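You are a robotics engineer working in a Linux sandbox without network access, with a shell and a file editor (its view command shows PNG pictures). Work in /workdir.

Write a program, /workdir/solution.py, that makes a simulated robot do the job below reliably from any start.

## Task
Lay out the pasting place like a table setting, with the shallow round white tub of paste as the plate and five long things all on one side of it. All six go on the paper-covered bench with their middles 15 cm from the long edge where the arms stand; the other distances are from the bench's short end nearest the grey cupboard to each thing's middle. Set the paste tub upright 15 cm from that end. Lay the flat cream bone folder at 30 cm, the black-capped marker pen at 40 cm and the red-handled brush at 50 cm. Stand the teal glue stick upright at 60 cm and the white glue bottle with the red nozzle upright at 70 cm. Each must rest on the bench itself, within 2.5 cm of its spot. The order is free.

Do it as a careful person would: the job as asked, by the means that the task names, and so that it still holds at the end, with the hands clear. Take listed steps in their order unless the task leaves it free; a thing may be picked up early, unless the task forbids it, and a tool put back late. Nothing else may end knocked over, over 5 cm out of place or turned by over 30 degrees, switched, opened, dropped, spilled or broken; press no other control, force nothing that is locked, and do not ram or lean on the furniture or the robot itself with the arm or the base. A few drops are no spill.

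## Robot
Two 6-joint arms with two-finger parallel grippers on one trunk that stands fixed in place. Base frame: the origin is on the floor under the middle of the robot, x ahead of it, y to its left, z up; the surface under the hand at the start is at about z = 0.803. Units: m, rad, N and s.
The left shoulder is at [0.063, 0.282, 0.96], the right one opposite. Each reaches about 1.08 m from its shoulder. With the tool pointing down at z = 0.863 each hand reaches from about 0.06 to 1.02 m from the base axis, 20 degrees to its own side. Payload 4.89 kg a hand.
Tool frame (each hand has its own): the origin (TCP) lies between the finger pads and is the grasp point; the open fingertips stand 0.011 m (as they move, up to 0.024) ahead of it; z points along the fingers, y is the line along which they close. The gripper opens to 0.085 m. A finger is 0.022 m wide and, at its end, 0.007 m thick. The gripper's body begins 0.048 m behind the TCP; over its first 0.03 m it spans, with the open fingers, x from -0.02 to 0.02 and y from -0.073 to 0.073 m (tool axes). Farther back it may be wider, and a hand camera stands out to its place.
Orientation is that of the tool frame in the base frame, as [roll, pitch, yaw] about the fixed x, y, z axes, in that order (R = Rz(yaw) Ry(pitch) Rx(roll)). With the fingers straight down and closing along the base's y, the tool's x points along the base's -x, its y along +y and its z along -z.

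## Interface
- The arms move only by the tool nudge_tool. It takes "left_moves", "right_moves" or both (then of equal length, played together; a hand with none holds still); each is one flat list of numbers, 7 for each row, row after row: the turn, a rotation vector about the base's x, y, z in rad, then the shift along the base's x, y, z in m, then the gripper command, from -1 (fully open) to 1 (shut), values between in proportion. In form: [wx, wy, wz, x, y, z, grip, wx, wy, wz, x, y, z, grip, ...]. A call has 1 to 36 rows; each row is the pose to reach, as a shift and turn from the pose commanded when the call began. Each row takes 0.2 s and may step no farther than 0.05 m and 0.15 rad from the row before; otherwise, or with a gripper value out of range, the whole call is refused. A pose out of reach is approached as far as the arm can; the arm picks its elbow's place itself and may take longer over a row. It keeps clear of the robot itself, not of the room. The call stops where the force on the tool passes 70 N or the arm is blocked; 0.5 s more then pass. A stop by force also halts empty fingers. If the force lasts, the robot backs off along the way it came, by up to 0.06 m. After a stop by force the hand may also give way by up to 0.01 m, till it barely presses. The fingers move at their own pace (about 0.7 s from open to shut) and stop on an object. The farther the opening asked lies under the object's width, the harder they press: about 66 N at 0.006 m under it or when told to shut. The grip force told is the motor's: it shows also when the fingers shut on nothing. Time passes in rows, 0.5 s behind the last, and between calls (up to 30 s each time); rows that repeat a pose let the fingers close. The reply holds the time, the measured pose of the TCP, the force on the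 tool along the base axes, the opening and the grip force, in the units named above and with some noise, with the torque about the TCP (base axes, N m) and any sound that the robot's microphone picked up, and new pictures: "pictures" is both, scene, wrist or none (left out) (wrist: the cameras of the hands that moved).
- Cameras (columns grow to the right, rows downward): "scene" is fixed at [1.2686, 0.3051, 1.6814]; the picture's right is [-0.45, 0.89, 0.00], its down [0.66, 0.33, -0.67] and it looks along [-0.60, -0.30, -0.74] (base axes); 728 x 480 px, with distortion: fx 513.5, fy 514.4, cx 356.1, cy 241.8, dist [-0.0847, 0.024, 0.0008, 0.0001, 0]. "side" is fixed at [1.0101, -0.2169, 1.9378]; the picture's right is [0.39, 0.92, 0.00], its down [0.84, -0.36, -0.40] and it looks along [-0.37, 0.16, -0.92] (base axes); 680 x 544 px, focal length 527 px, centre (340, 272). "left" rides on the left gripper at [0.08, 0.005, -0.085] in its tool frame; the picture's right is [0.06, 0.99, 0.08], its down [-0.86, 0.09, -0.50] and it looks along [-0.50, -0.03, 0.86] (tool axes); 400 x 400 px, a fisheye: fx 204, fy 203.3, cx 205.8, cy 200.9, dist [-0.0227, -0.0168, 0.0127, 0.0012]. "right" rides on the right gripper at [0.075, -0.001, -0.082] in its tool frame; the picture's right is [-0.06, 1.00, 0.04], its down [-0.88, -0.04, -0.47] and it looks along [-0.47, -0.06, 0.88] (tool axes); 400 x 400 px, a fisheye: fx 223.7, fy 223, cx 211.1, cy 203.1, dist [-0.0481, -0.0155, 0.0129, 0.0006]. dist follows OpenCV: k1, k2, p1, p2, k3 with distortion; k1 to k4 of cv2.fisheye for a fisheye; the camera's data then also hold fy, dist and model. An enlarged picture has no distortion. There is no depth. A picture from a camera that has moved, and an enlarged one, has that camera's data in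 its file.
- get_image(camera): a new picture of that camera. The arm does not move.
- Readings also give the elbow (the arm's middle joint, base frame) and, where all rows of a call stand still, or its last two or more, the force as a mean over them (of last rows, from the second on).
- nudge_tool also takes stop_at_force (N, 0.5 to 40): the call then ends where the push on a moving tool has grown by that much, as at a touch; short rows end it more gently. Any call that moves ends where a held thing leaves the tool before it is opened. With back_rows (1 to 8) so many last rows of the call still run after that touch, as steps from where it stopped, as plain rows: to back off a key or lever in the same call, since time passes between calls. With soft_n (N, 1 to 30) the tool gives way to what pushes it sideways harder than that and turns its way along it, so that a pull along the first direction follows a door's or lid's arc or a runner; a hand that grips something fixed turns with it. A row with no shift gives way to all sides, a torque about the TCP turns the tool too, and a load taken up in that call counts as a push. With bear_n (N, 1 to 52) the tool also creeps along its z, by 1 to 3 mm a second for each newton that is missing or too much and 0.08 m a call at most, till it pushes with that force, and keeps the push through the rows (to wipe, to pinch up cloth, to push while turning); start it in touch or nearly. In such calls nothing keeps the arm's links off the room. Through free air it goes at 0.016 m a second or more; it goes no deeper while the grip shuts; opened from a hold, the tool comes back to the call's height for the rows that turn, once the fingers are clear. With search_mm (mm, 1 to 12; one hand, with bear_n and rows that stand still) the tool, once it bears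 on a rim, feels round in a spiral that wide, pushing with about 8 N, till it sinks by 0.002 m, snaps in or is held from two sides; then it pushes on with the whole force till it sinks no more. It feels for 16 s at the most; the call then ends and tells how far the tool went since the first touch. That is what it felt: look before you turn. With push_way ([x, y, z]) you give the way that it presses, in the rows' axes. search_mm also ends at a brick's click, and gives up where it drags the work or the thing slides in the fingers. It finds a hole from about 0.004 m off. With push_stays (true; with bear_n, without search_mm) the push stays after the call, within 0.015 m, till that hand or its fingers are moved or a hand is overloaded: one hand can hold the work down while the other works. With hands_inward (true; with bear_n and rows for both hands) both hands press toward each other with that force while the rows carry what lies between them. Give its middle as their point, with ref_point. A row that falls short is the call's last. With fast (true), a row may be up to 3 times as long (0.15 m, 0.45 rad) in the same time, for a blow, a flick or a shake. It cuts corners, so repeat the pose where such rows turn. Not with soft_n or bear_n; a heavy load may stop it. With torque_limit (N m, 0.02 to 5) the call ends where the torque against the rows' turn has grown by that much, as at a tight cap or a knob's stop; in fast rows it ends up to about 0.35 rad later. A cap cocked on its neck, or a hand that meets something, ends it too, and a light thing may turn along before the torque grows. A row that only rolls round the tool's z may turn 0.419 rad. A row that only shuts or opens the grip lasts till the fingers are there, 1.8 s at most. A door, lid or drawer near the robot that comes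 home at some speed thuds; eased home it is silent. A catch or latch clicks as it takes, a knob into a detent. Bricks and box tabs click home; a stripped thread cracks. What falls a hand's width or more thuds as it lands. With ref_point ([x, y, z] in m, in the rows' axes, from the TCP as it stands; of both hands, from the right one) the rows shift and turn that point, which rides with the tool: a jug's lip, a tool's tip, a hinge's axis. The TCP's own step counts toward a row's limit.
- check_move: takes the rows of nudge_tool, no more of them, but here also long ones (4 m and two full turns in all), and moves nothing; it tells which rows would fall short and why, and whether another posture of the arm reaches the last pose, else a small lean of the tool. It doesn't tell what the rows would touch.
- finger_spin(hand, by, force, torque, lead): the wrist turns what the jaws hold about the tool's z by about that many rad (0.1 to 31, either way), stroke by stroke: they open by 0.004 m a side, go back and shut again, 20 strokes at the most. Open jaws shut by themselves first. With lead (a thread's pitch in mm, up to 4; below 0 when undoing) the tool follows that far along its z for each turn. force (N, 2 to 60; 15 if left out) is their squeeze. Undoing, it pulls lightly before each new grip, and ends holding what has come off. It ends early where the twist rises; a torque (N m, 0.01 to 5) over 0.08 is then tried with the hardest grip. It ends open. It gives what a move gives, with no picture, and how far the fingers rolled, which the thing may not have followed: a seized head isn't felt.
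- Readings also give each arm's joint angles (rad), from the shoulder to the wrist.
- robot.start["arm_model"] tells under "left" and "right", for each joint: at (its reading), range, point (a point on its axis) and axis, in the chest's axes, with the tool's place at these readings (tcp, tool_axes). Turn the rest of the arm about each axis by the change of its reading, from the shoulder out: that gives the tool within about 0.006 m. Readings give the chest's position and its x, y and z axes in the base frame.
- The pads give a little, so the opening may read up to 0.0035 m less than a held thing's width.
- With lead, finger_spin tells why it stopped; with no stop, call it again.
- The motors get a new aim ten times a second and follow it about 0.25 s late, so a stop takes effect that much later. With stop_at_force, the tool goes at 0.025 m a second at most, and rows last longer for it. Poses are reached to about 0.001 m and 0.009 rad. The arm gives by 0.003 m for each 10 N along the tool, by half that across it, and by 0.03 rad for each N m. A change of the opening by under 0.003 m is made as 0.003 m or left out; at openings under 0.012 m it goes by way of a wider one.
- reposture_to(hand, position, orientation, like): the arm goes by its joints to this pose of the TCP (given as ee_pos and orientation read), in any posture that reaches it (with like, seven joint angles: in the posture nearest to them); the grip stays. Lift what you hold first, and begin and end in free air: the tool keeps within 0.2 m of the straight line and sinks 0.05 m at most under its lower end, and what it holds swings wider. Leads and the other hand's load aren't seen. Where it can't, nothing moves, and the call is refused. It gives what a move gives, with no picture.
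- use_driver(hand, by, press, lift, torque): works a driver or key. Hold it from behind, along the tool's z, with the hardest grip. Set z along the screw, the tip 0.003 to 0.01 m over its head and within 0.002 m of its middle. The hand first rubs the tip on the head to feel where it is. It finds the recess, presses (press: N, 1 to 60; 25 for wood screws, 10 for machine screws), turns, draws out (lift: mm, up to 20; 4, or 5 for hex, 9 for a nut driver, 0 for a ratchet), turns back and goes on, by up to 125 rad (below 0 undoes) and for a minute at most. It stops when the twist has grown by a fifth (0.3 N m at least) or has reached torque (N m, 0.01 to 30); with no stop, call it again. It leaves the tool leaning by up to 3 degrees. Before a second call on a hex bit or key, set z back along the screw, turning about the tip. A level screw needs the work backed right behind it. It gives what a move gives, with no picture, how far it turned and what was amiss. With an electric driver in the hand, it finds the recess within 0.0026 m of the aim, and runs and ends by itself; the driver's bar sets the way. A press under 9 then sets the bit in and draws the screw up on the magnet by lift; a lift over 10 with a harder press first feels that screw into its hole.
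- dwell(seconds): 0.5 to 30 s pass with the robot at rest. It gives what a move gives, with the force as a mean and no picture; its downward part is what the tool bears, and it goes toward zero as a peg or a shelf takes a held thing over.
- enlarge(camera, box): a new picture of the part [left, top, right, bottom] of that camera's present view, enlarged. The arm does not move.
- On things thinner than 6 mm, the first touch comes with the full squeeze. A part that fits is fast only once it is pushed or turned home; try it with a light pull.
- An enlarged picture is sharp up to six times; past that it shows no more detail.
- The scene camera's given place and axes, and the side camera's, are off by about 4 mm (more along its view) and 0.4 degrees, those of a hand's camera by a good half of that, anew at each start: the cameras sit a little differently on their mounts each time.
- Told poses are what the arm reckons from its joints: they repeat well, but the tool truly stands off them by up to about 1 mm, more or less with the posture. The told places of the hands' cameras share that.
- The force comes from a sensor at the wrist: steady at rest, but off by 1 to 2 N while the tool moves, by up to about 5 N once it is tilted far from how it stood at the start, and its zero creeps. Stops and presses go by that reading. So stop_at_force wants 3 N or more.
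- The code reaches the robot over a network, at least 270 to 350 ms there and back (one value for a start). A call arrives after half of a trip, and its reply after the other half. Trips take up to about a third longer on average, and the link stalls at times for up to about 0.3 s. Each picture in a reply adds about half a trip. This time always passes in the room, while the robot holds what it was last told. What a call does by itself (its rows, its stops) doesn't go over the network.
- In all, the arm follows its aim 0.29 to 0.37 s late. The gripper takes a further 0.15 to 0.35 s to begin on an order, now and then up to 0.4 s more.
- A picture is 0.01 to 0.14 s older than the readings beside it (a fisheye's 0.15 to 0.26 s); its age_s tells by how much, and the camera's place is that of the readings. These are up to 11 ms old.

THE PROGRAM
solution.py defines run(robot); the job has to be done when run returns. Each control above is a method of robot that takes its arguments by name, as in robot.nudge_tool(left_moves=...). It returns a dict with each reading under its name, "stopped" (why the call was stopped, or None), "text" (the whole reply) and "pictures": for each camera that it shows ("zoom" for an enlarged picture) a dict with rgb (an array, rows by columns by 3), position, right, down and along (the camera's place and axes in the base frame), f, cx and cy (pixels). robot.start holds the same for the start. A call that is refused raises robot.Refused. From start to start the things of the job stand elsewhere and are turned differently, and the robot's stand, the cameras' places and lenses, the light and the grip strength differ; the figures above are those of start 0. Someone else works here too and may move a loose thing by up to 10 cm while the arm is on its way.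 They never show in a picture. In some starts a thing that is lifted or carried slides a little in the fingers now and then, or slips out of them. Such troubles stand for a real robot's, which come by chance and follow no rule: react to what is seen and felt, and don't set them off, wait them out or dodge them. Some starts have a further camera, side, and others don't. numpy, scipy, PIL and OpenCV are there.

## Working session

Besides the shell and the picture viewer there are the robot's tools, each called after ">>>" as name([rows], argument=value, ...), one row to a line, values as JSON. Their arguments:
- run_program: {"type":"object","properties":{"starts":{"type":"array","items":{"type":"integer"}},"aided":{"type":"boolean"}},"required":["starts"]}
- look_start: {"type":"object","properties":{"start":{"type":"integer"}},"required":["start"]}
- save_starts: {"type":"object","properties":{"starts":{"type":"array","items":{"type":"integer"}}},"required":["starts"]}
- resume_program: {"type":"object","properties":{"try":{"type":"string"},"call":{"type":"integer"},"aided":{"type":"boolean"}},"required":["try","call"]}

Start 0 reads:
t: 0.0
left_ee_pos: [0.6126, 0.2978, 1.0543]
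left_orientation: [3.141, 0.0, -3.142]
left_wrist_force: [0.0, 0.0, 0.0]
left_wrist_torque: [0.0, 0.0, 0.0]
left_grip_width: 0.085
left_grip_force: 0.0
left_joint angles: [-0.021, 0.157, 0.0, 1.627, 1.785, 1.571, -0.021]
left_elbow: [0.127, 0.4139, 1.38]
right_ee_pos: [0.6141, -0.1509, 1.0755]
right_orientation: [3.142, 0.002, 3.14]
right_wrist_force: [0.0, 0.0, 0.0]
right_wrist_torque: [0.0, 0.0, 0.0]
right_grip_width: 0.085
right_grip_force: 0.0
right_joint angles: [0.234, 0.269, 0.0, 1.436, 1.707, 1.571, 0.236]
right_elbow: [0.168, -0.387, 1.37]
chest position: [0.0001, 0.0, 0.9601]
chest axes: [[1.0, -0.0003, 0.0], [0.0003, 1.0, 0.0], [0.0, 0.0, 1.0]]
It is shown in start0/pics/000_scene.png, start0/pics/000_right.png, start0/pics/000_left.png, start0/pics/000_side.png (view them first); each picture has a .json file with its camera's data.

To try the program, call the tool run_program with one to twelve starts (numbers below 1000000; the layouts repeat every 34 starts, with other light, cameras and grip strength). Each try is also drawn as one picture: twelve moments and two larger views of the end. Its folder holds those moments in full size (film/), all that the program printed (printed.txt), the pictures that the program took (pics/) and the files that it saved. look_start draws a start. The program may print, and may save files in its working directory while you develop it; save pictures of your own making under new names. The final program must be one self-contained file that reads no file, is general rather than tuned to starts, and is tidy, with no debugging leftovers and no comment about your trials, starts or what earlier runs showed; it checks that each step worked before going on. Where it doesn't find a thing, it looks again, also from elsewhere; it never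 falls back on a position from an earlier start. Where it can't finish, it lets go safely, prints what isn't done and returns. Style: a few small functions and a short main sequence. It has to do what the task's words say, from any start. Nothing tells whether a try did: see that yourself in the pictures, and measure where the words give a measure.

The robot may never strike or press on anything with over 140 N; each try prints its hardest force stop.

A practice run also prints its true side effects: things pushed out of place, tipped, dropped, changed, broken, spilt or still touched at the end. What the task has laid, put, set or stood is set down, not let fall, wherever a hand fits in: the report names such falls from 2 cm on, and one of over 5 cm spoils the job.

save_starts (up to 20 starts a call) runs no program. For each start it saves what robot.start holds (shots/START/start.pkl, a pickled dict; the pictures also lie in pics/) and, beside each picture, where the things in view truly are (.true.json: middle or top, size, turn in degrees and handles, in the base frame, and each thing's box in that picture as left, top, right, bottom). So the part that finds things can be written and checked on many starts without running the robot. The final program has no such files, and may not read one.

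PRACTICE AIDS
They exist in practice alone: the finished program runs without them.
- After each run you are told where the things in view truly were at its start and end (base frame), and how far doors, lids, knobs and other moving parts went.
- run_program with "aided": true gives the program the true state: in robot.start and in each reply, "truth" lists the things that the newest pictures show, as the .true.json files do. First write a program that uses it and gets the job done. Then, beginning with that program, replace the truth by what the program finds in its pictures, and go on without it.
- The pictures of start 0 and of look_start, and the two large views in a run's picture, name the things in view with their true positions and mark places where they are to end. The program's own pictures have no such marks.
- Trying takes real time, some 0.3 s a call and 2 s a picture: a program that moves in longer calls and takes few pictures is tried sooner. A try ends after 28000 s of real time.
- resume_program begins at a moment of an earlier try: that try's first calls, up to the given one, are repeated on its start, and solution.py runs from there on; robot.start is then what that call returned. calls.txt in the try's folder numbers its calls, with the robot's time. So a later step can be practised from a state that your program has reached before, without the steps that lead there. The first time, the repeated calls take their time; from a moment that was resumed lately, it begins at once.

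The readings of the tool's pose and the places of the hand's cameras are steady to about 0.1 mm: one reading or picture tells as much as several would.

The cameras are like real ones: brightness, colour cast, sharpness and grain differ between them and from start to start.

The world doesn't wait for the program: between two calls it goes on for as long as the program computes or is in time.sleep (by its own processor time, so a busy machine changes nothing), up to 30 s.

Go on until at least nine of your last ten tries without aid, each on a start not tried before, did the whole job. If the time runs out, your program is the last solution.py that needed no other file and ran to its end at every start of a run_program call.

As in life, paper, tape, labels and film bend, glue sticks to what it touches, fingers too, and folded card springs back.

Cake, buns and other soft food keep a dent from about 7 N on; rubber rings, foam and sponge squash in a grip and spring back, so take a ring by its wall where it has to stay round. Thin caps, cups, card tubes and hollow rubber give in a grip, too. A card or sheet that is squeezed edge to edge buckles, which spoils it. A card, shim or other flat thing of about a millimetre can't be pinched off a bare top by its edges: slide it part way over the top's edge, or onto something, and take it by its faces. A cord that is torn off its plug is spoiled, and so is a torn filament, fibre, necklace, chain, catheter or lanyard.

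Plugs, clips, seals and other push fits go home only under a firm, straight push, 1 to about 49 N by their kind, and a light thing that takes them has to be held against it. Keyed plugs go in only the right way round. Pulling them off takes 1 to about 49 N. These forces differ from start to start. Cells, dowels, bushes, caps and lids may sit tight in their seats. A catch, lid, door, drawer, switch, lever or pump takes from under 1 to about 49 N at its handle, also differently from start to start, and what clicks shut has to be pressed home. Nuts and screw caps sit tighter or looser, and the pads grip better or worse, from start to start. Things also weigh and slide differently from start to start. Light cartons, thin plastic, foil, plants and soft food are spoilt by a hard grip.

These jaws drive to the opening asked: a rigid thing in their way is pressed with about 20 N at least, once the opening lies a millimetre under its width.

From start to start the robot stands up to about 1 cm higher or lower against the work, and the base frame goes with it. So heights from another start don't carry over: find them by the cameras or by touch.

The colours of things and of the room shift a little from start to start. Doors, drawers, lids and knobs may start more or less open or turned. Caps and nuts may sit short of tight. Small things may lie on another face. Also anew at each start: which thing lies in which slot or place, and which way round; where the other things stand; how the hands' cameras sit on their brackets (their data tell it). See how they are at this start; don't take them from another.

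```bash
cd /workdir && ls -laR . | head -50 && for f in start0/pics/*.json; do echo $f; cat $f; echo; done; nproc; free -g; python3 -V; pip list 2>/dev/null
```

```text
.:
total 16
drwxr-xr-x  4 agent agent 4096 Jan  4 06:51 .
drwxr-xr-x 22 root  root  4096 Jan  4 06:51 ..
drwxr-xr-x  2 agent agent 4096 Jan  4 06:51 pics
drwxr-xr-x  3 agent agent 4096 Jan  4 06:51 start0

./pics:
total 8
drwxr-xr-x 2 agent agent 4096 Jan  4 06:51 .
drwxr-xr-x 4 agent agent 4096 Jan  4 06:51 ..

./start0:
total 12
drwxr-xr-x 3 agent agent 4096 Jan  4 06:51 .
drwxr-xr-x 4 agent agent 4096 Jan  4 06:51 ..
drwxr-xr-x 2 agent agent 4096 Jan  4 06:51 pics

./start0/pics:
total 1496
drwxr-xr-x 2 agent agent   4096 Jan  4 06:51 .
drwxr-xr-x 3 agent agent   4096 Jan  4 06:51 ..
-rw-r--r-- 1 agent agent    277 Jan  1  1970 000_left.json
-rw-r--r-- 1 agent agent 257979 Jan  1  1970 000_left.png
-rw-r--r-- 1 agent agent    276 Jan  1  1970 000_right.json
-rw-r--r-- 1 agent agent 200035 Jan  1  1970 000_right.png
-rw-r--r-- 1 agent agent    275 Jan  1  1970 000_scene.json
-rw-r--r-- 1 agent agent 467754 Jan  1  1970 000_scene.png
-rw-r--r-- 1 agent agent    196 Jan  1  1970 000_side.json
-rw-r--r-- 1 agent agent 573616 Jan  1  1970 000_side.png
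start0/pics/000_left.json
{"position": [0.5318, 0.3018, 1.1413], "right": [-0.0648, 0.9949, -0.0776], "down": [0.8623, 0.0949, 0.4973], "along": [0.5021, -0.0347, -0.8641], "f": 204.0, "cx": 205.8, "cy": 200.9, "fy": 203.3, "dist": [-0.0227, -0.0168, 0.0127, 0.0012], "model": "fisheye", "age_s": 0.225}
start0/pics/000_right.json
{"position": [0.5388, -0.1537, 1.1582], "right": [0.063, 0.9971, -0.0406], "down": [0.8804, -0.0364, 0.4727], "along": [0.4698, -0.0655, -0.8803], "f": 223.7, "cx": 211.1, "cy": 203.1, "fy": 223.0, "dist": [-0.0481, -0.0155, 0.0129, 0.0006], "model": "fisheye", "age_s": 0.24}
start0/pics/000_scene.json
{"position": [1.2686, 0.3051, 1.6814], "right": [-0.4487, 0.8937, 0.0], "down": [0.6621, 0.3324, -0.6717], "along": [-0.6003, -0.3014, -0.7408], "f": 513.5, "cx": 356.1, "cy": 241.8, "fy": 514.4, "dist": [-0.0847, 0.024, 0.0008, 0.0001, 0], "model": "radial", "age_s": 0.088}
start0/pics/000_side.json
{"position": [1.0101, -0.2169, 1.9378], "right": [0.3902, 0.9207, 0.0], "down": [0.843, -0.3573, -0.4021], "along": [-0.3702, 0.1569, -0.9156], "f": 527.2, "cx": 340.0, "cy": 272.0, "age_s": 0.09}
2
               total        used        free      shared  buff/cache   available
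Mem:               3           0           3           0           0           3
Swap:              0           0           0
Python 3.13.15
```

View /workdir/start0/pics/000_scene.png

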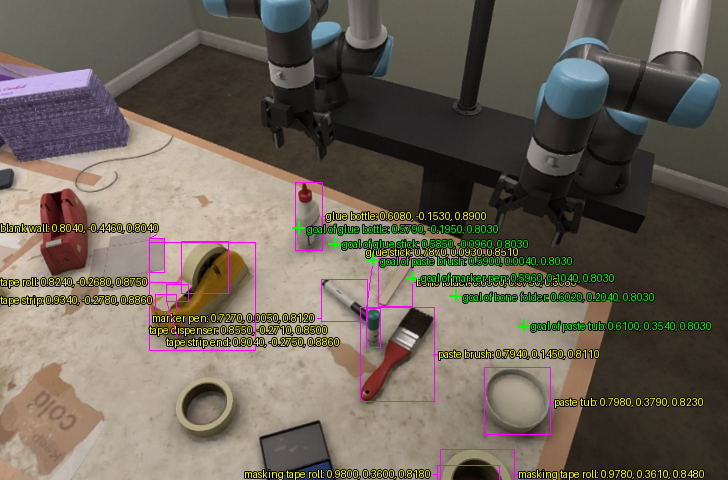

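View /workdir/start0/pics/000_side.png

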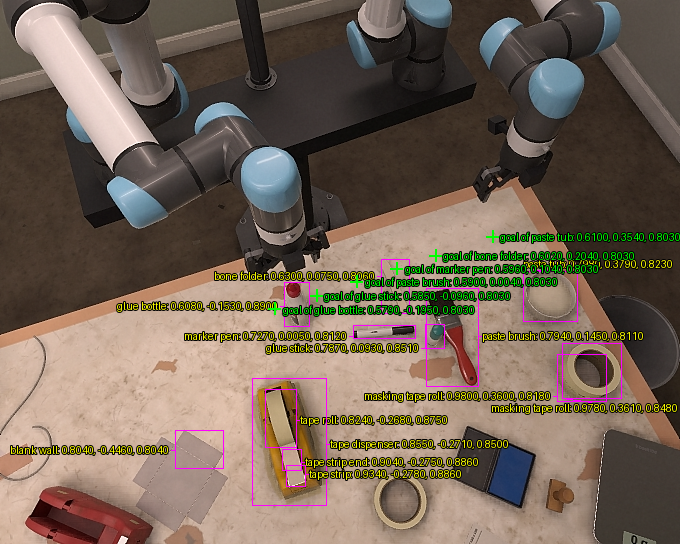

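View /workdir/start0/pics/000_left.png

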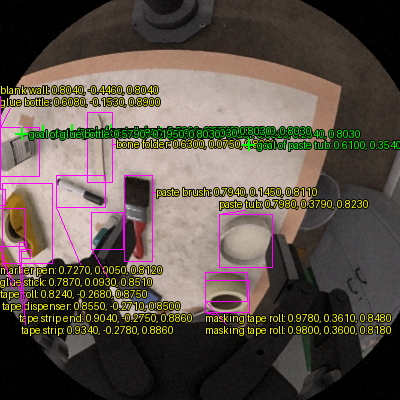

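View /workdir/start0/pics/000_right.png

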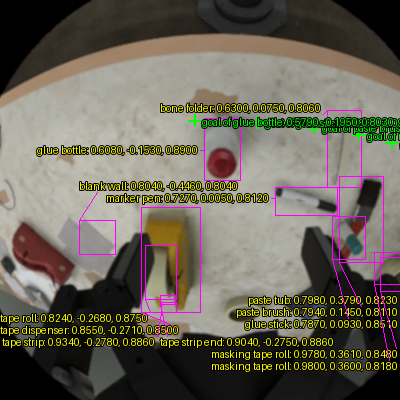

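>>> save_starts(starts=[0,1,2,3,4,5,6,7,8,9,10,11,12,13,14,15,16,17,18,19])

```text
shots/0: start.pkl, pics/000_scene.true.json, pics/000_right.true.json, pics/000_left.true.json, pics/000_side.true.json
shots/1: start.pkl, pics/000_scene.true.json, pics/000_right.true.json, pics/000_left.true.json, pics/000_side.true.json
shots/2: start.pkl, pics/000_scene.true.json, pics/000_right.true.json, pics/000_left.true.json, pics/000_side.true.json
shots/3: start.pkl, pics/000_scene.true.json, pics/000_right.true.json, pics/000_left.true.json, pics/000_side.true.json
shots/4: start.pkl, pics/000_scene.true.json, pics/000_right.true.json, pics/000_left.true.json, pics/000_side.true.json
shots/5: start.pkl, pics/000_scene.true.json, pics/000_right.true.json, pics/000_left.true.json, pics/000_side.true.json
shots/6: start.pkl, pics/000_scene.true.json, pics/000_right.true.json, pics/000_left.true.json, pics/000_side.true.json
shots/7: start.pkl, pics/000_scene.true.json, pics/000_right.true.json, pics/000_left.true.json, pics/000_side.true.json
shots/8: start.pkl, pics/000_scene.true.json, pics/000_right.true.json, pics/000_left.true.json, pics/000_side.true.json
shots/9: start.pkl, pics/000_scene.true.json, pics/000_right.true.json, pics/000_left.true.json, pics/000_side.true.json
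shots/10: start.pkl, pics/000_scene.true.json, pics/000_right.true.json, pics/000_left.true.json, pics/000_side.true.json
shots/11: start.pkl, pics/000_scene.true.json, pics/000_right.true.json, pics/000_left.true.json, pics/000_side.true.json
shots/12: start.pkl, pics/000_scene.true.json, pics/000_right.true.json, pics/000_left.true.json, pics/000_side.true.json
shots/13: start.pkl, pics/000_scene.true.json, pics/000_right.true.json, pics/000_left.true.json, pics/000_side.true.json
shots/14: start.pkl, pics/000_scene.true.json, pics/000_right.true.json, pics/000_left.true.json, pics/000_side.true.json
shots/15: start.pkl, pics/000_scene.true.json, pics/000_right.true.json, pics/000_left.true.json, pics/000_side.true.json
shots/16: start.pkl, pics/000_scene.true.json, pics/000_right.true.json, pics/000_left.true.json, pics/000_side.true.json
shots/17: start.pkl, pics/000_scene.true.json, pics/000_right.true.json, pics/000_left.true.json, pics/000_side.true.json
shots/18: start.pkl, pics/000_scene.true.json, pics/000_right.true.json, pics/000_left.true.json, pics/000_side.true.json
shots/19: start.pkl, pics/000_scene.true.json, pics/000_right.true.json, pics/000_left.true.json, pics/000_side.true.json
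```

```bash
cd /workdir && ls -R shots | head -40; python3 -c "
import numpy, scipy, cv2, PIL
print(numpy.__version__, scipy.__version__, cv2.__version__, PIL.__version__)
import pkgutil
print([m.name for m in pkgutil.iter_modules() if 'site-packages' in str(m.module_finder)])
"; which gcc g++ cc clang; lscpu | head -40
```

```text
shots:
0
1
10
11
12
13
14
15
16
17
18
19
2
3
4
5
6
7
8
9

shots/0:
pics
start.pkl

shots/0/pics:
000_left.json
000_left.png
000_left.true.json
000_right.json
000_right.png
000_right.true.json
000_scene.json
000_scene.png
000_scene.true.json
000_side.json
000_side.png
000_side.true.json

2.3.5 1.16.1 4.12.0 12.3.0
['OpenGL', 'PIL', 'absl', 'etils', 'fsspec', 'glfw', 'importlib_resources', 'mujoco', 'numpy', 'scipy', 'typing_extensions', 'zipp']which: no gcc in (/usr/local/sbin:/usr/local/bin:/usr/sbin:/usr/bin:/sbin:/bin)
which: no g++ in (/usr/local/sbin:/usr/local/bin:/usr/sbin:/usr/bin:/sbin:/bin)
which: no cc in (/usr/local/sbin:/usr/local/bin:/usr/sbin:/usr/bin:/sbin:/bin)
which: no clang in (/usr/local/sbin:/usr/local/bin:/usr/sbin:/usr/bin:/sbin:/bin)
bash: lscpu: command not found
```

>>> save_starts(starts=[20,21,22,23,24,25,26,27,28,29,30,31,32,33])

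```text
shots/20: start.pkl, pics/000_scene.true.json, pics/000_right.true.json, pics/000_left.true.json, pics/000_side.true.json
shots/21: start.pkl, pics/000_scene.true.json, pics/000_right.true.json, pics/000_left.true.json, pics/000_side.true.json
shots/22: start.pkl, pics/000_scene.true.json, pics/000_right.true.json, pics/000_left.true.json, pics/000_side.true.json
shots/23: start.pkl, pics/000_scene.true.json, pics/000_right.true.json, pics/000_left.true.json, pics/000_side.true.json
shots/24: start.pkl, pics/000_scene.true.json, pics/000_right.true.json, pics/000_left.true.json, pics/000_side.true.json
shots/25: start.pkl, pics/000_scene.true.json, pics/000_right.true.json, pics/000_left.true.json, pics/000_side.true.json
shots/26: start.pkl, pics/000_scene.true.json, pics/000_right.true.json, pics/000_left.true.json, pics/000_side.true.json
shots/27: start.pkl, pics/000_scene.true.json, pics/000_right.true.json, pics/000_left.true.json, pics/000_side.true.json
shots/28: start.pkl, pics/000_scene.true.json, pics/000_right.true.json, pics/000_left.true.json, pics/000_side.true.json
shots/29: start.pkl, pics/000_scene.true.json, pics/000_right.true.json, pics/000_left.true.json, pics/000_side.true.json
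shots/30: start.pkl, pics/000_scene.true.json, pics/000_right.true.json, pics/000_left.true.json, pics/000_side.true.json
shots/31: start.pkl, pics/000_scene.true.json, pics/000_right.true.json, pics/000_left.true.json, pics/000_side.true.json
shots/32: start.pkl, pics/000_scene.true.json, pics/000_right.true.json, pics/000_left.true.json, pics/000_side.true.json
shots/33: start.pkl, pics/000_scene.true.json, pics/000_right.true.json, pics/000_left.true.json, pics/000_side.true.json
```

```bash
cd /workdir && mkdir -p dev out && cat > dev/common.py <<'E'
import pickle, json, glob, numpy as np, cv2
def load(s): return pickle.load(open(f'/workdir/shots/{s}/start.pkl','rb'))
def truth(s):
    out=[]
    for f in sorted(glob.glob(f'/workdir/shots/{s}/pics/*.true.json')):
        for t in json.load(open(f))['things']:
            t=dict(t); t.pop('box',None)
            if t not in out: out.append(t)
    return out
def sheet(ims,cols,path,size=None):
    h=max(i.shape[0] for i in ims); w=max(i.shape[1] for i in ims)
    rows=(len(ims)+cols-1)//cols
    S=np.zeros((rows*h,cols*w,3),np.uint8)
    for k,i in enumerate(ims):
        if i.ndim==2: i=np.dstack([i]*3)
        S[k//cols*h:k//cols*h+i.shape[0],k%cols*w:k%cols*w+i.shape[1]]=i
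    cv2.imwrite(path,S[...,::-1])
SIX=['paste tub','bone folder','marker pen','paste brush','glue stick','glue bottle']
E
cd dev && python3 -c "
from common import *
for g in range(0,34,6):
    ims=[]
    for s in range(g,min(34,g+6)):
        im=load(s)['pictures']['scene']['rgb'].copy()
        cv2.putText(im,str(s),(5,25),0,0.8,(255,255,0),2); ims.append(im)
    sheet(ims,2,f'../out/scene{g}.png')
for s in range(34):
    d=load(s); T=truth(s)
    print(s,list(d['pictures']),d['left_ee_pos'],d['right_ee_pos'],d['pictures']['scene']['position'],d['pictures']['scene']['rgb'].shape)
    for n in ['bare bench strip']+SIX:
        for t in T:
            if t['name']==n: print('    ',n,t.get('centre',t.get('top')),t['size'],t['yaw'],t.get('tilt'))
"
```

```text
0 ['scene', 'right', 'left', 'side'] [0.6126, 0.2978, 1.0543] [0.6141, -0.1509, 1.0755] [1.2686 0.3051 1.6814] (480, 728, 3)
     bare bench strip [0.559, -0.114, 0.803] [1.12, 0.23] 87.0 None
     paste tub [0.798, 0.379, 0.823] [0.112, 0.109, 0.04] 58.0 0
     bone folder [0.63, 0.075, 0.806] [0.14, 0.022, 0.006] 177.0 0
     marker pen [0.727, 0.005, 0.812] [0.135, 0.02, 0.018] 72.0 0
     paste brush [0.794, 0.145, 0.811] [0.22, 0.051, 0.017] 173.0 0
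     glue stick [0.787, 0.093, 0.851] [0.025, 0.024, 0.097] 167.0 0
     glue bottle [0.608, -0.153, 0.89] [0.066, 0.042, 0.175] 1.0 0
1 ['scene', 'right', 'left', 'side'] [0.5876, 0.2696, 1.101] [0.6772, -0.328, 1.0182] [1.33   0.0936 1.712 ] (480, 728, 3)
     bare bench strip [0.549, -0.154, 0.795] [1.12, 0.23] 90.0 None
     paste tub [0.72, 0.366, 0.815] [0.112, 0.109, 0.04] -152.0 0
     bone folder [0.779, -0.033, 0.798] [0.14, 0.022, 0.006] 161.0 0
     marker pen [0.873, -0.122, 0.804] [0.135, 0.02, 0.018] 78.0 0
     paste brush [0.816, 0.12, 0.803] [0.22, 0.051, 0.017] 164.0 0
     glue stick [0.666, -0.355, 0.843] [0.025, 0.024, 0.097] 85.0 0
     glue bottle [0.566, -0.506, 0.882] [0.066, 0.042, 0.175] -166.0 0
2 ['scene', 'right', 'left', 'side'] [0.5982, 0.2732, 1.0757] [0.6358, -0.2749, 1.0305] [1.1214 0.2772 1.7844] (480, 728, 3)
     bare bench strip [0.513, -0.135, 0.791] [1.12, 0.23] 91.0 None
     paste tub [0.615, 0.186, 0.811] [0.112, 0.109, 0.04] 134.0 0
     bone folder [0.812, -0.008, 0.794] [0.14, 0.022, 0.006] -172.0 0
     marker pen [0.679, -0.052, 0.8] [0.135, 0.02, 0.018] 86.0 0
     paste brush [0.769, 0.068, 0.799] [0.22, 0.051, 0.017] 165.0 0
     glue stick [0.606, -0.155, 0.839] [0.025, 0.024, 0.097] -147.0 0
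     glue bottle [0.432, -0.322, 0.878] [0.066, 0.042, 0.175] -101.0 0
3 ['scene', 'right', 'left', 'side'] [0.5204, 0.2069, 1.0396] [0.5956, -0.2638, 1.0609] [1.2421 0.4118 1.6294] (480, 728, 3)
     bare bench strip [0.505, -0.12, 0.804] [1.12, 0.23] 85.0 None
     paste tub [0.667, 0.32, 0.825] [0.112, 0.109, 0.04] -59.0 0
     bone folder [0.763, 0.071, 0.807] [0.14, 0.022, 0.006] 179.0 0
     marker pen [0.745, -0.083, 0.814] [0.135, 0.02, 0.018] 80.0 0
     paste brush [0.786, 0.15, 0.813] [0.22, 0.051, 0.017] -177.0 0
     glue stick [0.884, -0.198, 0.853] [0.025, 0.024, 0.097] 152.0 0
     glue bottle [0.584, -0.246, 0.892] [0.066, 0.042, 0.175] 1.0 0
4 ['scene', 'right', 'left', 'side'] [0.6279, 0.2264, 1.0721] [0.6348, -0.301, 1.128] [ 1.3032 -0.9584  1.9055] (480, 728, 3)
     bare bench strip [0.56, -0.168, 0.8] [1.12, 0.23] 84.0 None
     paste tub [0.784, 0.336, 0.82] [0.112, 0.109, 0.04] 72.0 0
     bone folder [0.665, 0.0, 0.803] [0.14, 0.022, 0.006] 174.0 0
     marker pen [0.636, -0.11, 0.809] [0.135, 0.02, 0.018] 68.0 0
     paste brush [0.844, 0.086, 0.808] [0.22, 0.051, 0.017] 163.0 0
     glue stick [0.88, -0.241, 0.848] [0.025, 0.024, 0.097] -143.0 0
     glue bottle [0.636, -0.484, 0.887] [0.066, 0.042, 0.175] 53.0 0
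5 ['scene', 'right', 'left', 'side'] [0.6519, 0.3753, 1.0673] [0.5213, -0.2055, 1.0411] [ 0.8445 -0.7835  1.8307] (480, 728, 3)
     bare bench strip [0.533, -0.144, 0.81] [1.12, 0.23] 89.0 None
     paste tub [0.743, 0.275, 0.83] [0.112, 0.109, 0.04] -157.0 0
     bone folder [0.682, 0.09, 0.813] [0.14, 0.022, 0.006] 179.0 0
     marker pen [0.699, -0.056, 0.819] [0.135, 0.02, 0.018] 79.0 0
     paste brush [0.894, 0.117, 0.818] [0.22, 0.051, 0.017] 163.0 0
     glue stick [0.822, -0.144, 0.858] [0.025, 0.024, 0.097] 104.0 0
     glue bottle [0.569, -0.296, 0.897] [0.066, 0.042, 0.175] 39.0 0
6 ['scene', 'right', 'left', 'side'] [0.6364, 0.2281, 1.0941] [0.5064, -0.2403, 1.1315] [ 0.7651 -1.1395  1.488 ] (480, 728, 3)
     bare bench strip [0.531, -0.193, 0.805] [1.12, 0.23] 84.0 None
     paste tub [0.687, 0.099, 0.826] [0.112, 0.109, 0.04] 10.0 0
     bone folder [0.713, -0.079, 0.808] [0.14, 0.022, 0.006] 161.0 0
     marker pen [0.655, -0.2, 0.814] [0.135, 0.02, 0.018] 92.0 0
     paste brush [0.879, -0.003, 0.814] [0.22, 0.051, 0.017] -170.0 0
     glue stick [0.715, -0.241, 0.854] [0.025, 0.024, 0.097] -74.0 0
     glue bottle [0.515, -0.338, 0.893] [0.066, 0.042, 0.175] -2.0 0
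7 ['scene', 'right', 'left', 'side'] [0.592, 0.4203, 1.0672] [0.5943, -0.2168, 1.0318] [1.249  0.5245 1.573 ] (480, 728, 3)
     bare bench strip [0.491, -0.074, 0.799] [1.12, 0.23] 93.0 None
     paste tub [0.627, 0.466, 0.819] [0.112, 0.109, 0.04] -21.0 0
     bone folder [0.728, 0.099, 0.801] [0.14, 0.022, 0.006] -171.0 0
     marker pen [0.804, -0.048, 0.808] [0.135, 0.02, 0.018] 73.0 0
     paste brush [0.807, 0.187, 0.807] [0.22, 0.051, 0.017] -164.0 0
     glue stick [0.651, -0.073, 0.847] [0.025, 0.024, 0.097] 98.0 0
     glue bottle [0.463, -0.382, 0.886] [0.066, 0.042, 0.175] 131.0 0
8 ['scene', 'right', 'left', 'side'] [0.581, 0.3351, 1.0976] [0.5483, -0.1137, 1.0965] [1.3702 0.0271 1.7501] (480, 728, 3)
     bare bench strip [0.564, -0.044, 0.804] [1.12, 0.23] 92.0 None
     paste tub [0.576, 0.339, 0.825] [0.112, 0.109, 0.04] 66.0 0
     bone folder [0.814, 0.161, 0.807] [0.14, 0.022, 0.006] 174.0 0
     marker pen [0.933, 0.02, 0.813] [0.135, 0.02, 0.018] 87.0 0
     paste brush [0.805, 0.253, 0.813] [0.22, 0.051, 0.017] 166.0 0
     glue stick [0.698, -0.241, 0.853] [0.025, 0.024, 0.097] 77.0 0
     glue bottle [0.535, -0.431, 0.892] [0.066, 0.042, 0.175] -62.0 0
9 ['scene', 'right', 'left', 'side'] [0.5544, 0.2743, 1.0328] [0.525, -0.1964, 1.1075] [ 1.1727 -0.7857  1.5039] (480, 728, 3)
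     bare bench strip [0.505, -0.092, 0.804] [1.12, 0.23] 88.0 None
     paste tub [0.546, 0.446, 0.824] [0.112, 0.109, 0.04] 127.0 0
     bone folder [0.686, 0.06, 0.806] [0.14, 0.022, 0.006] 170.0 0
     marker pen [0.548, -0.002, 0.813] [0.135, 0.02, 0.018] 88.0 0
     paste brush [0.797, 0.159, 0.812] [0.22, 0.051, 0.017] -165.0 0
     glue stick [0.763, -0.095, 0.852] [0.025, 0.024, 0.097] -1.0 0
     glue bottle [0.599, -0.358, 0.891] [0.066, 0.042, 0.175] -113.0 0
10 ['scene', 'right', 'left', 'side'] [0.5596, 0.2726, 1.1082] [0.5314, -0.1785, 1.0617] [0.7866 0.501  1.7834] (480, 728, 3)
     bare bench strip [0.49, -0.141, 0.806] [1.12, 0.23] 83.0 None
     paste tub [0.682, 0.288, 0.827] [0.112, 0.109, 0.04] -6.0 0
     bone folder [0.669, 0.044, 0.809] [0.14, 0.022, 0.006] 164.0 0
     marker pen [0.812, -0.074, 0.815] [0.135, 0.02, 0.018] 67.0 0
     paste brush [0.765, 0.128, 0.815] [0.22, 0.051, 0.017] -171.0 0
     glue stick [0.613, -0.216, 0.855] [0.025, 0.024, 0.097] 147.0 0
     glue bottle [0.401, -0.259, 0.894] [0.066, 0.042, 0.175] -90.0 0
11 ['scene', 'right', 'left', 'side'] [0.4981, 0.257, 1.1261] [0.5189, -0.212, 1.1281] [0.7829 0.693  1.6786] (480, 728, 3)
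     bare bench strip [0.563, -0.077, 0.803] [1.12, 0.23] 90.0 None
     paste tub [0.557, 0.434, 0.823] [0.112, 0.109, 0.04] -3.0 0
     bone folder [0.723, 0.079, 0.806] [0.14, 0.022, 0.006] 164.0 0
     marker pen [0.678, -0.04, 0.812] [0.135, 0.02, 0.018] 92.0 0
     paste brush [0.821, 0.222, 0.811] [0.22, 0.051, 0.017] -164.0 0
     glue stick [0.654, -0.213, 0.851] [0.025, 0.024, 0.097] 34.0 0
     glue bottle [0.512, -0.248, 0.89] [0.066, 0.042, 0.175] -54.0 0
12 ['scene', 'right', 'left', 'side'] [0.554, 0.2834, 1.0369] [0.5785, -0.2846, 1.033] [1.1383 0.2004 1.831 ] (480, 728, 3)
     bare bench strip [0.509, -0.148, 0.807] [1.12, 0.23] 85.0 None
     paste tub [0.651, 0.286, 0.827] [0.112, 0.109, 0.04] -116.0 0
     bone folder [0.759, 0.02, 0.81] [0.14, 0.022, 0.006] -175.0 0
     marker pen [0.906, -0.039, 0.816] [0.135, 0.02, 0.018] 98.0 0
     paste brush [0.787, 0.128, 0.816] [0.22, 0.051, 0.017] -171.0 0
     glue stick [0.637, -0.181, 0.856] [0.025, 0.024, 0.097] 79.0 0
     glue bottle [0.586, -0.413, 0.895] [0.066, 0.042, 0.175] 101.0 0
13 ['scene', 'right', 'left', 'side'] [0.6213, 0.3214, 1.1095] [0.5453, -0.1293, 1.129] [1.1672 0.5163 1.7186] (480, 728, 3)
     bare bench strip [0.536, -0.045, 0.809] [1.12, 0.23] 92.0 None
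     paste tub [0.554, 0.506, 0.829] [0.112, 0.109, 0.04] -125.0 0
     bone folder [0.665, 0.112, 0.812] [0.14, 0.022, 0.006] -178.0 0
     marker pen [0.638, 0.016, 0.818] [0.135, 0.02, 0.018] 96.0 0
     paste brush [0.775, 0.212, 0.817] [0.22, 0.051, 0.017] -178.0 0
     glue stick [0.772, -0.047, 0.857] [0.025, 0.024, 0.097] 171.0 0
     glue bottle [0.641, -0.362, 0.896] [0.066, 0.042, 0.175] 128.0 0
14 ['scene', 'right', 'left', 'side'] [0.5038, 0.2458, 1.0563] [0.5359, -0.1636, 1.1223] [ 1.1691 -0.5929  1.7605] (480, 728, 3)
     bare bench strip [0.482, -0.106, 0.81] [1.12, 0.23] 86.0 None
     paste tub [0.657, 0.288, 0.83] [0.112, 0.109, 0.04] -151.0 0
     bone folder [0.884, 0.092, 0.813] [0.14, 0.022, 0.006] -173.0 0
     marker pen [0.844, -0.093, 0.819] [0.135, 0.02, 0.018] 73.0 0
     paste brush [0.796, 0.174, 0.818] [0.22, 0.051, 0.017] -173.0 0
     glue stick [0.777, 0.01, 0.858] [0.025, 0.024, 0.097] -126.0 0
     glue bottle [0.543, -0.181, 0.897] [0.066, 0.042, 0.175] -12.0 0
15 ['scene', 'right', 'left', 'side'] [0.5148, 0.3042, 1.0171] [0.6869, -0.3147, 1.0398] [ 1.3418 -0.2325  1.7677] (480, 728, 3)
     bare bench strip [0.56, -0.128, 0.795] [1.12, 0.23] 88.0 None
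     paste tub [0.599, 0.136, 0.815] [0.112, 0.109, 0.04] -106.0 0
     bone folder [0.818, -0.016, 0.798] [0.14, 0.022, 0.006] 172.0 0
     marker pen [0.939, -0.069, 0.804] [0.135, 0.02, 0.018] 82.0 0
     paste brush [0.838, 0.163, 0.804] [0.22, 0.051, 0.017] -166.0 0
     glue stick [0.73, 0.023, 0.844] [0.025, 0.024, 0.097] -69.0 0
     glue bottle [0.668, -0.225, 0.883] [0.066, 0.042, 0.175] -72.0 0
16 ['scene', 'right', 'left', 'side'] [0.5573, 0.2625, 1.0689] [0.5486, -0.1133, 1.1268] [1.5147 0.5313 1.8705] (480, 728, 3)
     bare bench strip [0.508, -0.084, 0.805] [1.12, 0.23] 87.0 None
     paste tub [0.657, 0.336, 0.825] [0.112, 0.109, 0.04] -101.0 0
     bone folder [0.858, 0.06, 0.808] [0.14, 0.022, 0.006] 166.0 0
     marker pen [0.664, 0.048, 0.814] [0.135, 0.02, 0.018] 75.0 0
     paste brush [0.771, 0.216, 0.813] [0.22, 0.051, 0.017] -169.0 0
     glue stick [0.758, -0.017, 0.853] [0.025, 0.024, 0.097] 167.0 0
     glue bottle [0.454, -0.254, 0.892] [0.066, 0.042, 0.175] 84.0 0
17 ['scene', 'right', 'left', 'side'] [0.5156, 0.2196, 1.1213] [0.5914, -0.1225, 1.0535] [1.26   0.2398 1.7678] (480, 728, 3)
     bare bench strip [0.569, -0.094, 0.794] [1.12, 0.23] 93.0 None
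     paste tub [0.744, 0.434, 0.814] [0.112, 0.109, 0.04] 143.0 0
     bone folder [0.85, 0.105, 0.796] [0.14, 0.022, 0.006] 175.0 0
     marker pen [0.912, -0.047, 0.803] [0.135, 0.02, 0.018] 90.0 0
     paste brush [0.845, 0.174, 0.802] [0.22, 0.051, 0.017] -169.0 0
     glue stick [0.781, -0.068, 0.842] [0.025, 0.024, 0.097] -94.0 0
     glue bottle [0.592, -0.289, 0.881] [0.066, 0.042, 0.175] 24.0 0
18 ['scene', 'right', 'left', 'side'] [0.6191, 0.2942, 1.0369] [0.6568, -0.3345, 1.0695] [1.0457 0.6912 1.5308] (480, 728, 3)
     bare bench strip [0.496, -0.127, 0.803] [1.12, 0.23] 86.0 None
     paste tub [0.684, 0.348, 0.823] [0.112, 0.109, 0.04] 12.0 0
     bone folder [0.746, 0.07, 0.806] [0.14, 0.022, 0.006] 160.0 0
     marker pen [0.629, 0.001, 0.812] [0.135, 0.02, 0.018] 68.0 0
     paste brush [0.795, 0.216, 0.811] [0.22, 0.051, 0.017] -174.0 0
     glue stick [0.949, -0.32, 0.852] [0.025, 0.024, 0.097] -151.0 0
     glue bottle [0.588, -0.398, 0.891] [0.066, 0.042, 0.175] 130.0 0
19 ['scene', 'right', 'left', 'side'] [0.5149, 0.2206, 1.0763] [0.5382, -0.1577, 1.0553] [1.5683 0.2054 1.4728] (480, 728, 3)
     bare bench strip [0.541, -0.086, 0.794] [1.12, 0.23] 93.0 None
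     paste tub [0.839, 0.363, 0.814] [0.112, 0.109, 0.04] -93.0 0
     bone folder [0.898, 0.152, 0.797] [0.14, 0.022, 0.006] 174.0 0
     marker pen [0.819, -0.047, 0.803] [0.135, 0.02, 0.018] 100.0 0
     paste brush [0.749, 0.228, 0.802] [0.22, 0.051, 0.017] -177.0 0
     glue stick [0.997, -0.225, 0.842] [0.025, 0.024, 0.097] 20.0 0
     glue bottle [0.678, -0.345, 0.881] [0.066, 0.042, 0.175] 55.0 0
20 ['scene', 'right', 'left', 'side'] [0.5452, 0.2375, 1.0791] [0.54, -0.1524, 1.0467] [1.3214 0.5999 1.5665] (480, 728, 3)
     bare bench strip [0.579, -0.075, 0.796] [1.12, 0.23] 93.0 None
     paste tub [0.686, 0.321, 0.816] [0.112, 0.109, 0.04] -85.0 0
     bone folder [0.998, 0.048, 0.799] [0.14, 0.022, 0.006] -164.0 0
     marker pen [0.863, -0.05, 0.805] [0.135, 0.02, 0.018] 98.0 0
     paste brush [0.796, 0.158, 0.804] [0.22, 0.051, 0.017] -175.0 0
     glue stick [0.617, -0.19, 0.844] [0.025, 0.024, 0.097] -74.0 0
     glue bottle [0.546, -0.268, 0.883] [0.066, 0.042, 0.175] 10.0 0
21 ['scene', 'right', 'left', 'side'] [0.6193, 0.3885, 1.0608] [0.5342, -0.1703, 1.0765] [1.2536 0.3042 1.7784] (480, 728, 3)
     bare bench strip [0.482, -0.101, 0.802] [1.12, 0.23] 86.0 None
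     paste tub [0.769, 0.356, 0.822] [0.112, 0.109, 0.04] 32.0 0
     bone folder [0.962, 0.015, 0.805] [0.14, 0.022, 0.006] -175.0 0
     marker pen [0.821, -0.104, 0.811] [0.135, 0.02, 0.018] 101.0 0
     paste brush [0.888, 0.101, 0.81] [0.22, 0.051, 0.017] -173.0 0
     glue stick [0.873, -0.127, 0.85] [0.025, 0.024, 0.097] 90.0 0
     glue bottle [0.489, -0.207, 0.889] [0.066, 0.042, 0.175] 172.0 0
22 ['scene', 'right', 'left', 'side'] [0.6162, 0.415, 1.0402] [0.5466, -0.121, 1.0539] [1.2183 0.4356 1.7348] (480, 728, 3)
     bare bench strip [0.549, -0.019, 0.809] [1.12, 0.23] 96.0 None
     paste tub [0.695, 0.545, 0.83] [0.112, 0.109, 0.04] -163.0 0
     bone folder [0.671, 0.122, 0.812] [0.14, 0.022, 0.006] -156.0 0
     marker pen [0.842, 0.014, 0.818] [0.135, 0.02, 0.018] 100.0 0
     paste brush [0.757, 0.201, 0.818] [0.22, 0.051, 0.017] 174.0 0
     glue stick [0.787, -0.024, 0.858] [0.025, 0.024, 0.097] 84.0 0
     glue bottle [0.686, -0.374, 0.897] [0.066, 0.042, 0.175] -167.0 0
23 ['scene', 'right', 'left', 'side'] [0.5117, 0.3353, 1.0851] [0.5467, -0.1211, 1.0528] [1.1544 0.4516 1.8257] (480, 728, 3)
     bare bench strip [0.569, -0.035, 0.794] [1.12, 0.23] 93.0 None
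     paste tub [0.743, 0.537, 0.814] [0.112, 0.109, 0.04] -39.0 0
     bone folder [0.965, 0.141, 0.797] [0.14, 0.022, 0.006] 167.0 0
     marker pen [0.895, -0.009, 0.803] [0.135, 0.02, 0.018] 97.0 0
     paste brush [0.782, 0.2, 0.802] [0.22, 0.051, 0.017] -176.0 0
     glue stick [0.806, 0.006, 0.843] [0.025, 0.024, 0.097] -91.0 0
     glue bottle [0.671, -0.231, 0.882] [0.066, 0.042, 0.175] 124.0 0
24 ['scene', 'right', 'left', 'side'] [0.5049, 0.2435, 1.099] [0.5346, -0.1694, 1.1207] [1.1845 0.3306 1.7498] (480, 728, 3)
     bare bench strip [0.552, -0.155, 0.797] [1.12, 0.23] 84.0 None
     paste tub [0.788, 0.367, 0.817] [0.112, 0.109, 0.04] 69.0 0
     bone folder [0.774, 0.1, 0.8] [0.14, 0.022, 0.006] 176.0 0
     marker pen [0.758, 0.003, 0.806] [0.135, 0.02, 0.018] 82.0 0
     paste brush [0.891, 0.227, 0.805] [0.22, 0.051, 0.017] 177.0 0
     glue stick [0.771, -0.184, 0.845] [0.025, 0.024, 0.097] -125.0 0
     glue bottle [0.445, -0.284, 0.884] [0.066, 0.042, 0.175] -132.0 0
25 ['scene', 'right', 'left', 'side'] [0.5682, 0.2783, 1.0259] [0.5248, -0.1967, 1.0272] [0.8972 0.6409 1.6265] (480, 728, 3)
     bare bench strip [0.487, -0.127, 0.801] [1.12, 0.23] 92.0 None
     paste tub [0.737, 0.31, 0.821] [0.112, 0.109, 0.04] -110.0 0
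     bone folder [0.78, 0.111, 0.804] [0.14, 0.022, 0.006] 176.0 0
     marker pen [0.629, -0.037, 0.81] [0.135, 0.02, 0.018] 96.0 0
     paste brush [0.698, 0.18, 0.809] [0.22, 0.051, 0.017] 164.0 0
     glue stick [0.779, -0.149, 0.849] [0.025, 0.024, 0.097] 14.0 0
     glue bottle [0.456, -0.223, 0.888] [0.066, 0.042, 0.175] 113.0 0
26 ['scene', 'right', 'left', 'side'] [0.5543, 0.4217, 1.1156] [0.5506, -0.1048, 1.1382] [1.1651 0.735  1.5732] (480, 728, 3)
     bare bench strip [0.579, -0.026, 0.808] [1.12, 0.23] 96.0 None
     paste tub [0.615, 0.53, 0.829] [0.112, 0.109, 0.04] -32.0 0
     bone folder [0.803, 0.183, 0.811] [0.14, 0.022, 0.006] -160.0 0
     marker pen [0.681, 0.07, 0.818] [0.135, 0.02, 0.018] 91.0 0
     paste brush [0.805, 0.257, 0.817] [0.22, 0.051, 0.017] 174.0 0
     glue stick [0.735, 0.021, 0.857] [0.025, 0.024, 0.097] -85.0 0
     glue bottle [0.581, -0.238, 0.896] [0.066, 0.042, 0.175] 101.0 0
27 ['scene', 'right', 'left', 'side'] [0.5283, 0.1873, 1.024] [0.507, -0.2387, 1.108] [1.0552 0.5057 2.1259] (480, 728, 3)
     bare bench strip [0.466, -0.149, 0.797] [1.12, 0.23] 85.0 None
     paste tub [0.514, 0.412, 0.817] [0.112, 0.109, 0.04] -10.0 0
     bone folder [0.731, 0.045, 0.799] [0.14, 0.022, 0.006] -178.0 0
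     marker pen [0.587, -0.06, 0.806] [0.135, 0.02, 0.018] 75.0 0
     paste brush [0.767, 0.1, 0.805] [0.22, 0.051, 0.017] -179.0 0
     glue stick [0.547, -0.213, 0.845] [0.025, 0.024, 0.097] -59.0 0
     glue bottle [0.503, -0.338, 0.884] [0.066, 0.042, 0.175] 2.0 0
28 ['scene', 'right', 'left', 'side'] [0.4996, 0.3993, 1.0587] [0.5549, -0.0787, 1.0411] [1.4827 0.6377 1.8583] (480, 728, 3)
     bare bench strip [0.519, -0.028, 0.806] [1.12, 0.23] 93.0 None
     paste tub [0.709, 0.427, 0.826] [0.112, 0.109, 0.04] -141.0 0
     bone folder [0.648, 0.19, 0.809] [0.14, 0.022, 0.006] -177.0 0
     marker pen [0.744, 0.012, 0.815] [0.135, 0.02, 0.018] 83.0 0
     paste brush [0.774, 0.274, 0.814] [0.22, 0.051, 0.017] -175.0 0
     glue stick [0.696, -0.03, 0.854] [0.025, 0.024, 0.097] -61.0 0
     glue bottle [0.469, -0.335, 0.893] [0.066, 0.042, 0.175] -161.0 0
29 ['scene', 'right', 'left', 'side'] [0.5088, 0.3091, 1.123] [0.5368, -0.1615, 1.1213] [ 1.3538 -0.483   1.6063] (480, 728, 3)
     bare bench strip [0.491, -0.071, 0.802] [1.12, 0.23] 93.0 None
     paste tub [0.46, 0.44, 0.822] [0.112, 0.109, 0.04] -106.0 0
     bone folder [0.877, 0.119, 0.805] [0.14, 0.022, 0.006] 178.0 0
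     marker pen [0.849, 0.0, 0.811] [0.135, 0.02, 0.018] 109.0 0
     paste brush [0.732, 0.238, 0.81] [0.22, 0.051, 0.017] -163.0 0
     glue stick [0.55, -0.237, 0.851] [0.025, 0.024, 0.097] -137.0 0
     glue bottle [0.49, -0.533, 0.89] [0.066, 0.042, 0.175] -125.0 0
30 ['scene', 'right', 'left', 'side'] [0.4937, 0.2654, 1.1122] [0.584, -0.1714, 1.1222] [1.2674 0.2785 1.7284] (480, 728, 3)
     bare bench strip [0.507, -0.099, 0.793] [1.12, 0.23] 86.0 None
     paste tub [0.716, 0.451, 0.813] [0.112, 0.109, 0.04] -53.0 0
     bone folder [0.846, 0.009, 0.796] [0.14, 0.022, 0.006] 175.0 0
     marker pen [0.769, -0.093, 0.802] [0.135, 0.02, 0.018] 106.0 0
     paste brush [0.806, 0.163, 0.801] [0.22, 0.051, 0.017] 168.0 0
     glue stick [0.577, -0.186, 0.841] [0.025, 0.024, 0.097] -110.0 0
     glue bottle [0.415, -0.384, 0.88] [0.066, 0.042, 0.175] -55.0 0
31 ['scene', 'right', 'left', 'side'] [0.5139, 0.2239, 1.122] [0.5417, -0.1444, 1.1267] [0.9427 0.4676 1.8495] (480, 728, 3)
     bare bench strip [0.487, -0.086, 0.797] [1.12, 0.23] 89.0 None
     paste tub [0.623, 0.19, 0.817] [0.112, 0.109, 0.04] -12.0 0
     bone folder [0.776, 0.097, 0.8] [0.14, 0.022, 0.006] -172.0 0
     marker pen [0.985, 0.076, 0.806] [0.135, 0.02, 0.018] 81.0 0
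     paste brush [0.869, 0.211, 0.805] [0.22, 0.051, 0.017] -173.0 0
     glue stick [0.658, -0.101, 0.845] [0.025, 0.024, 0.097] 90.0 0
     glue bottle [0.562, -0.335, 0.884] [0.066, 0.042, 0.175] 176.0 0
32 ['scene', 'right', 'left', 'side'] [0.5742, 0.2189, 1.1338] [0.6417, -0.4392, 1.0445] [1.5916 0.0282 1.9843] (480, 728, 3)
     bare bench strip [0.507, -0.146, 0.806] [1.12, 0.23] 86.0 None
     paste tub [0.54, 0.074, 0.826] [0.112, 0.109, 0.04] 91.0 0
     bone folder [0.871, -0.057, 0.809] [0.14, 0.022, 0.006] 177.0 0
     marker pen [0.679, -0.152, 0.815] [0.135, 0.02, 0.018] 97.0 0
     paste brush [0.792, 0.045, 0.814] [0.22, 0.051, 0.017] 176.0 0
     glue stick [0.577, -0.379, 0.854] [0.025, 0.024, 0.097] -166.0 0
     glue bottle [0.496, -0.451, 0.893] [0.066, 0.042, 0.175] 9.0 0
33 ['scene', 'right', 'left', 'side'] [0.4733, 0.3014, 1.1209] [0.5439, -0.1346, 1.0855] [ 1.2627 -0.5242  1.665 ] (480, 728, 3)
     bare bench strip [0.486, -0.1, 0.793] [1.12, 0.23] 86.0 None
     paste tub [0.544, 0.138, 0.814] [0.112, 0.109, 0.04] -141.0 0
     bone folder [0.715, 0.086, 0.796] [0.14, 0.022, 0.006] -171.0 0
     marker pen [0.761, -0.046, 0.802] [0.135, 0.02, 0.018] 102.0 0
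     paste brush [0.794, 0.215, 0.802] [0.22, 0.051, 0.017] -172.0 0
     glue stick [0.815, -0.112, 0.842] [0.025, 0.024, 0.097] -112.0 0
     glue bottle [0.557, -0.238, 0.881] [0.066, 0.042, 0.175] 12.0 0
```

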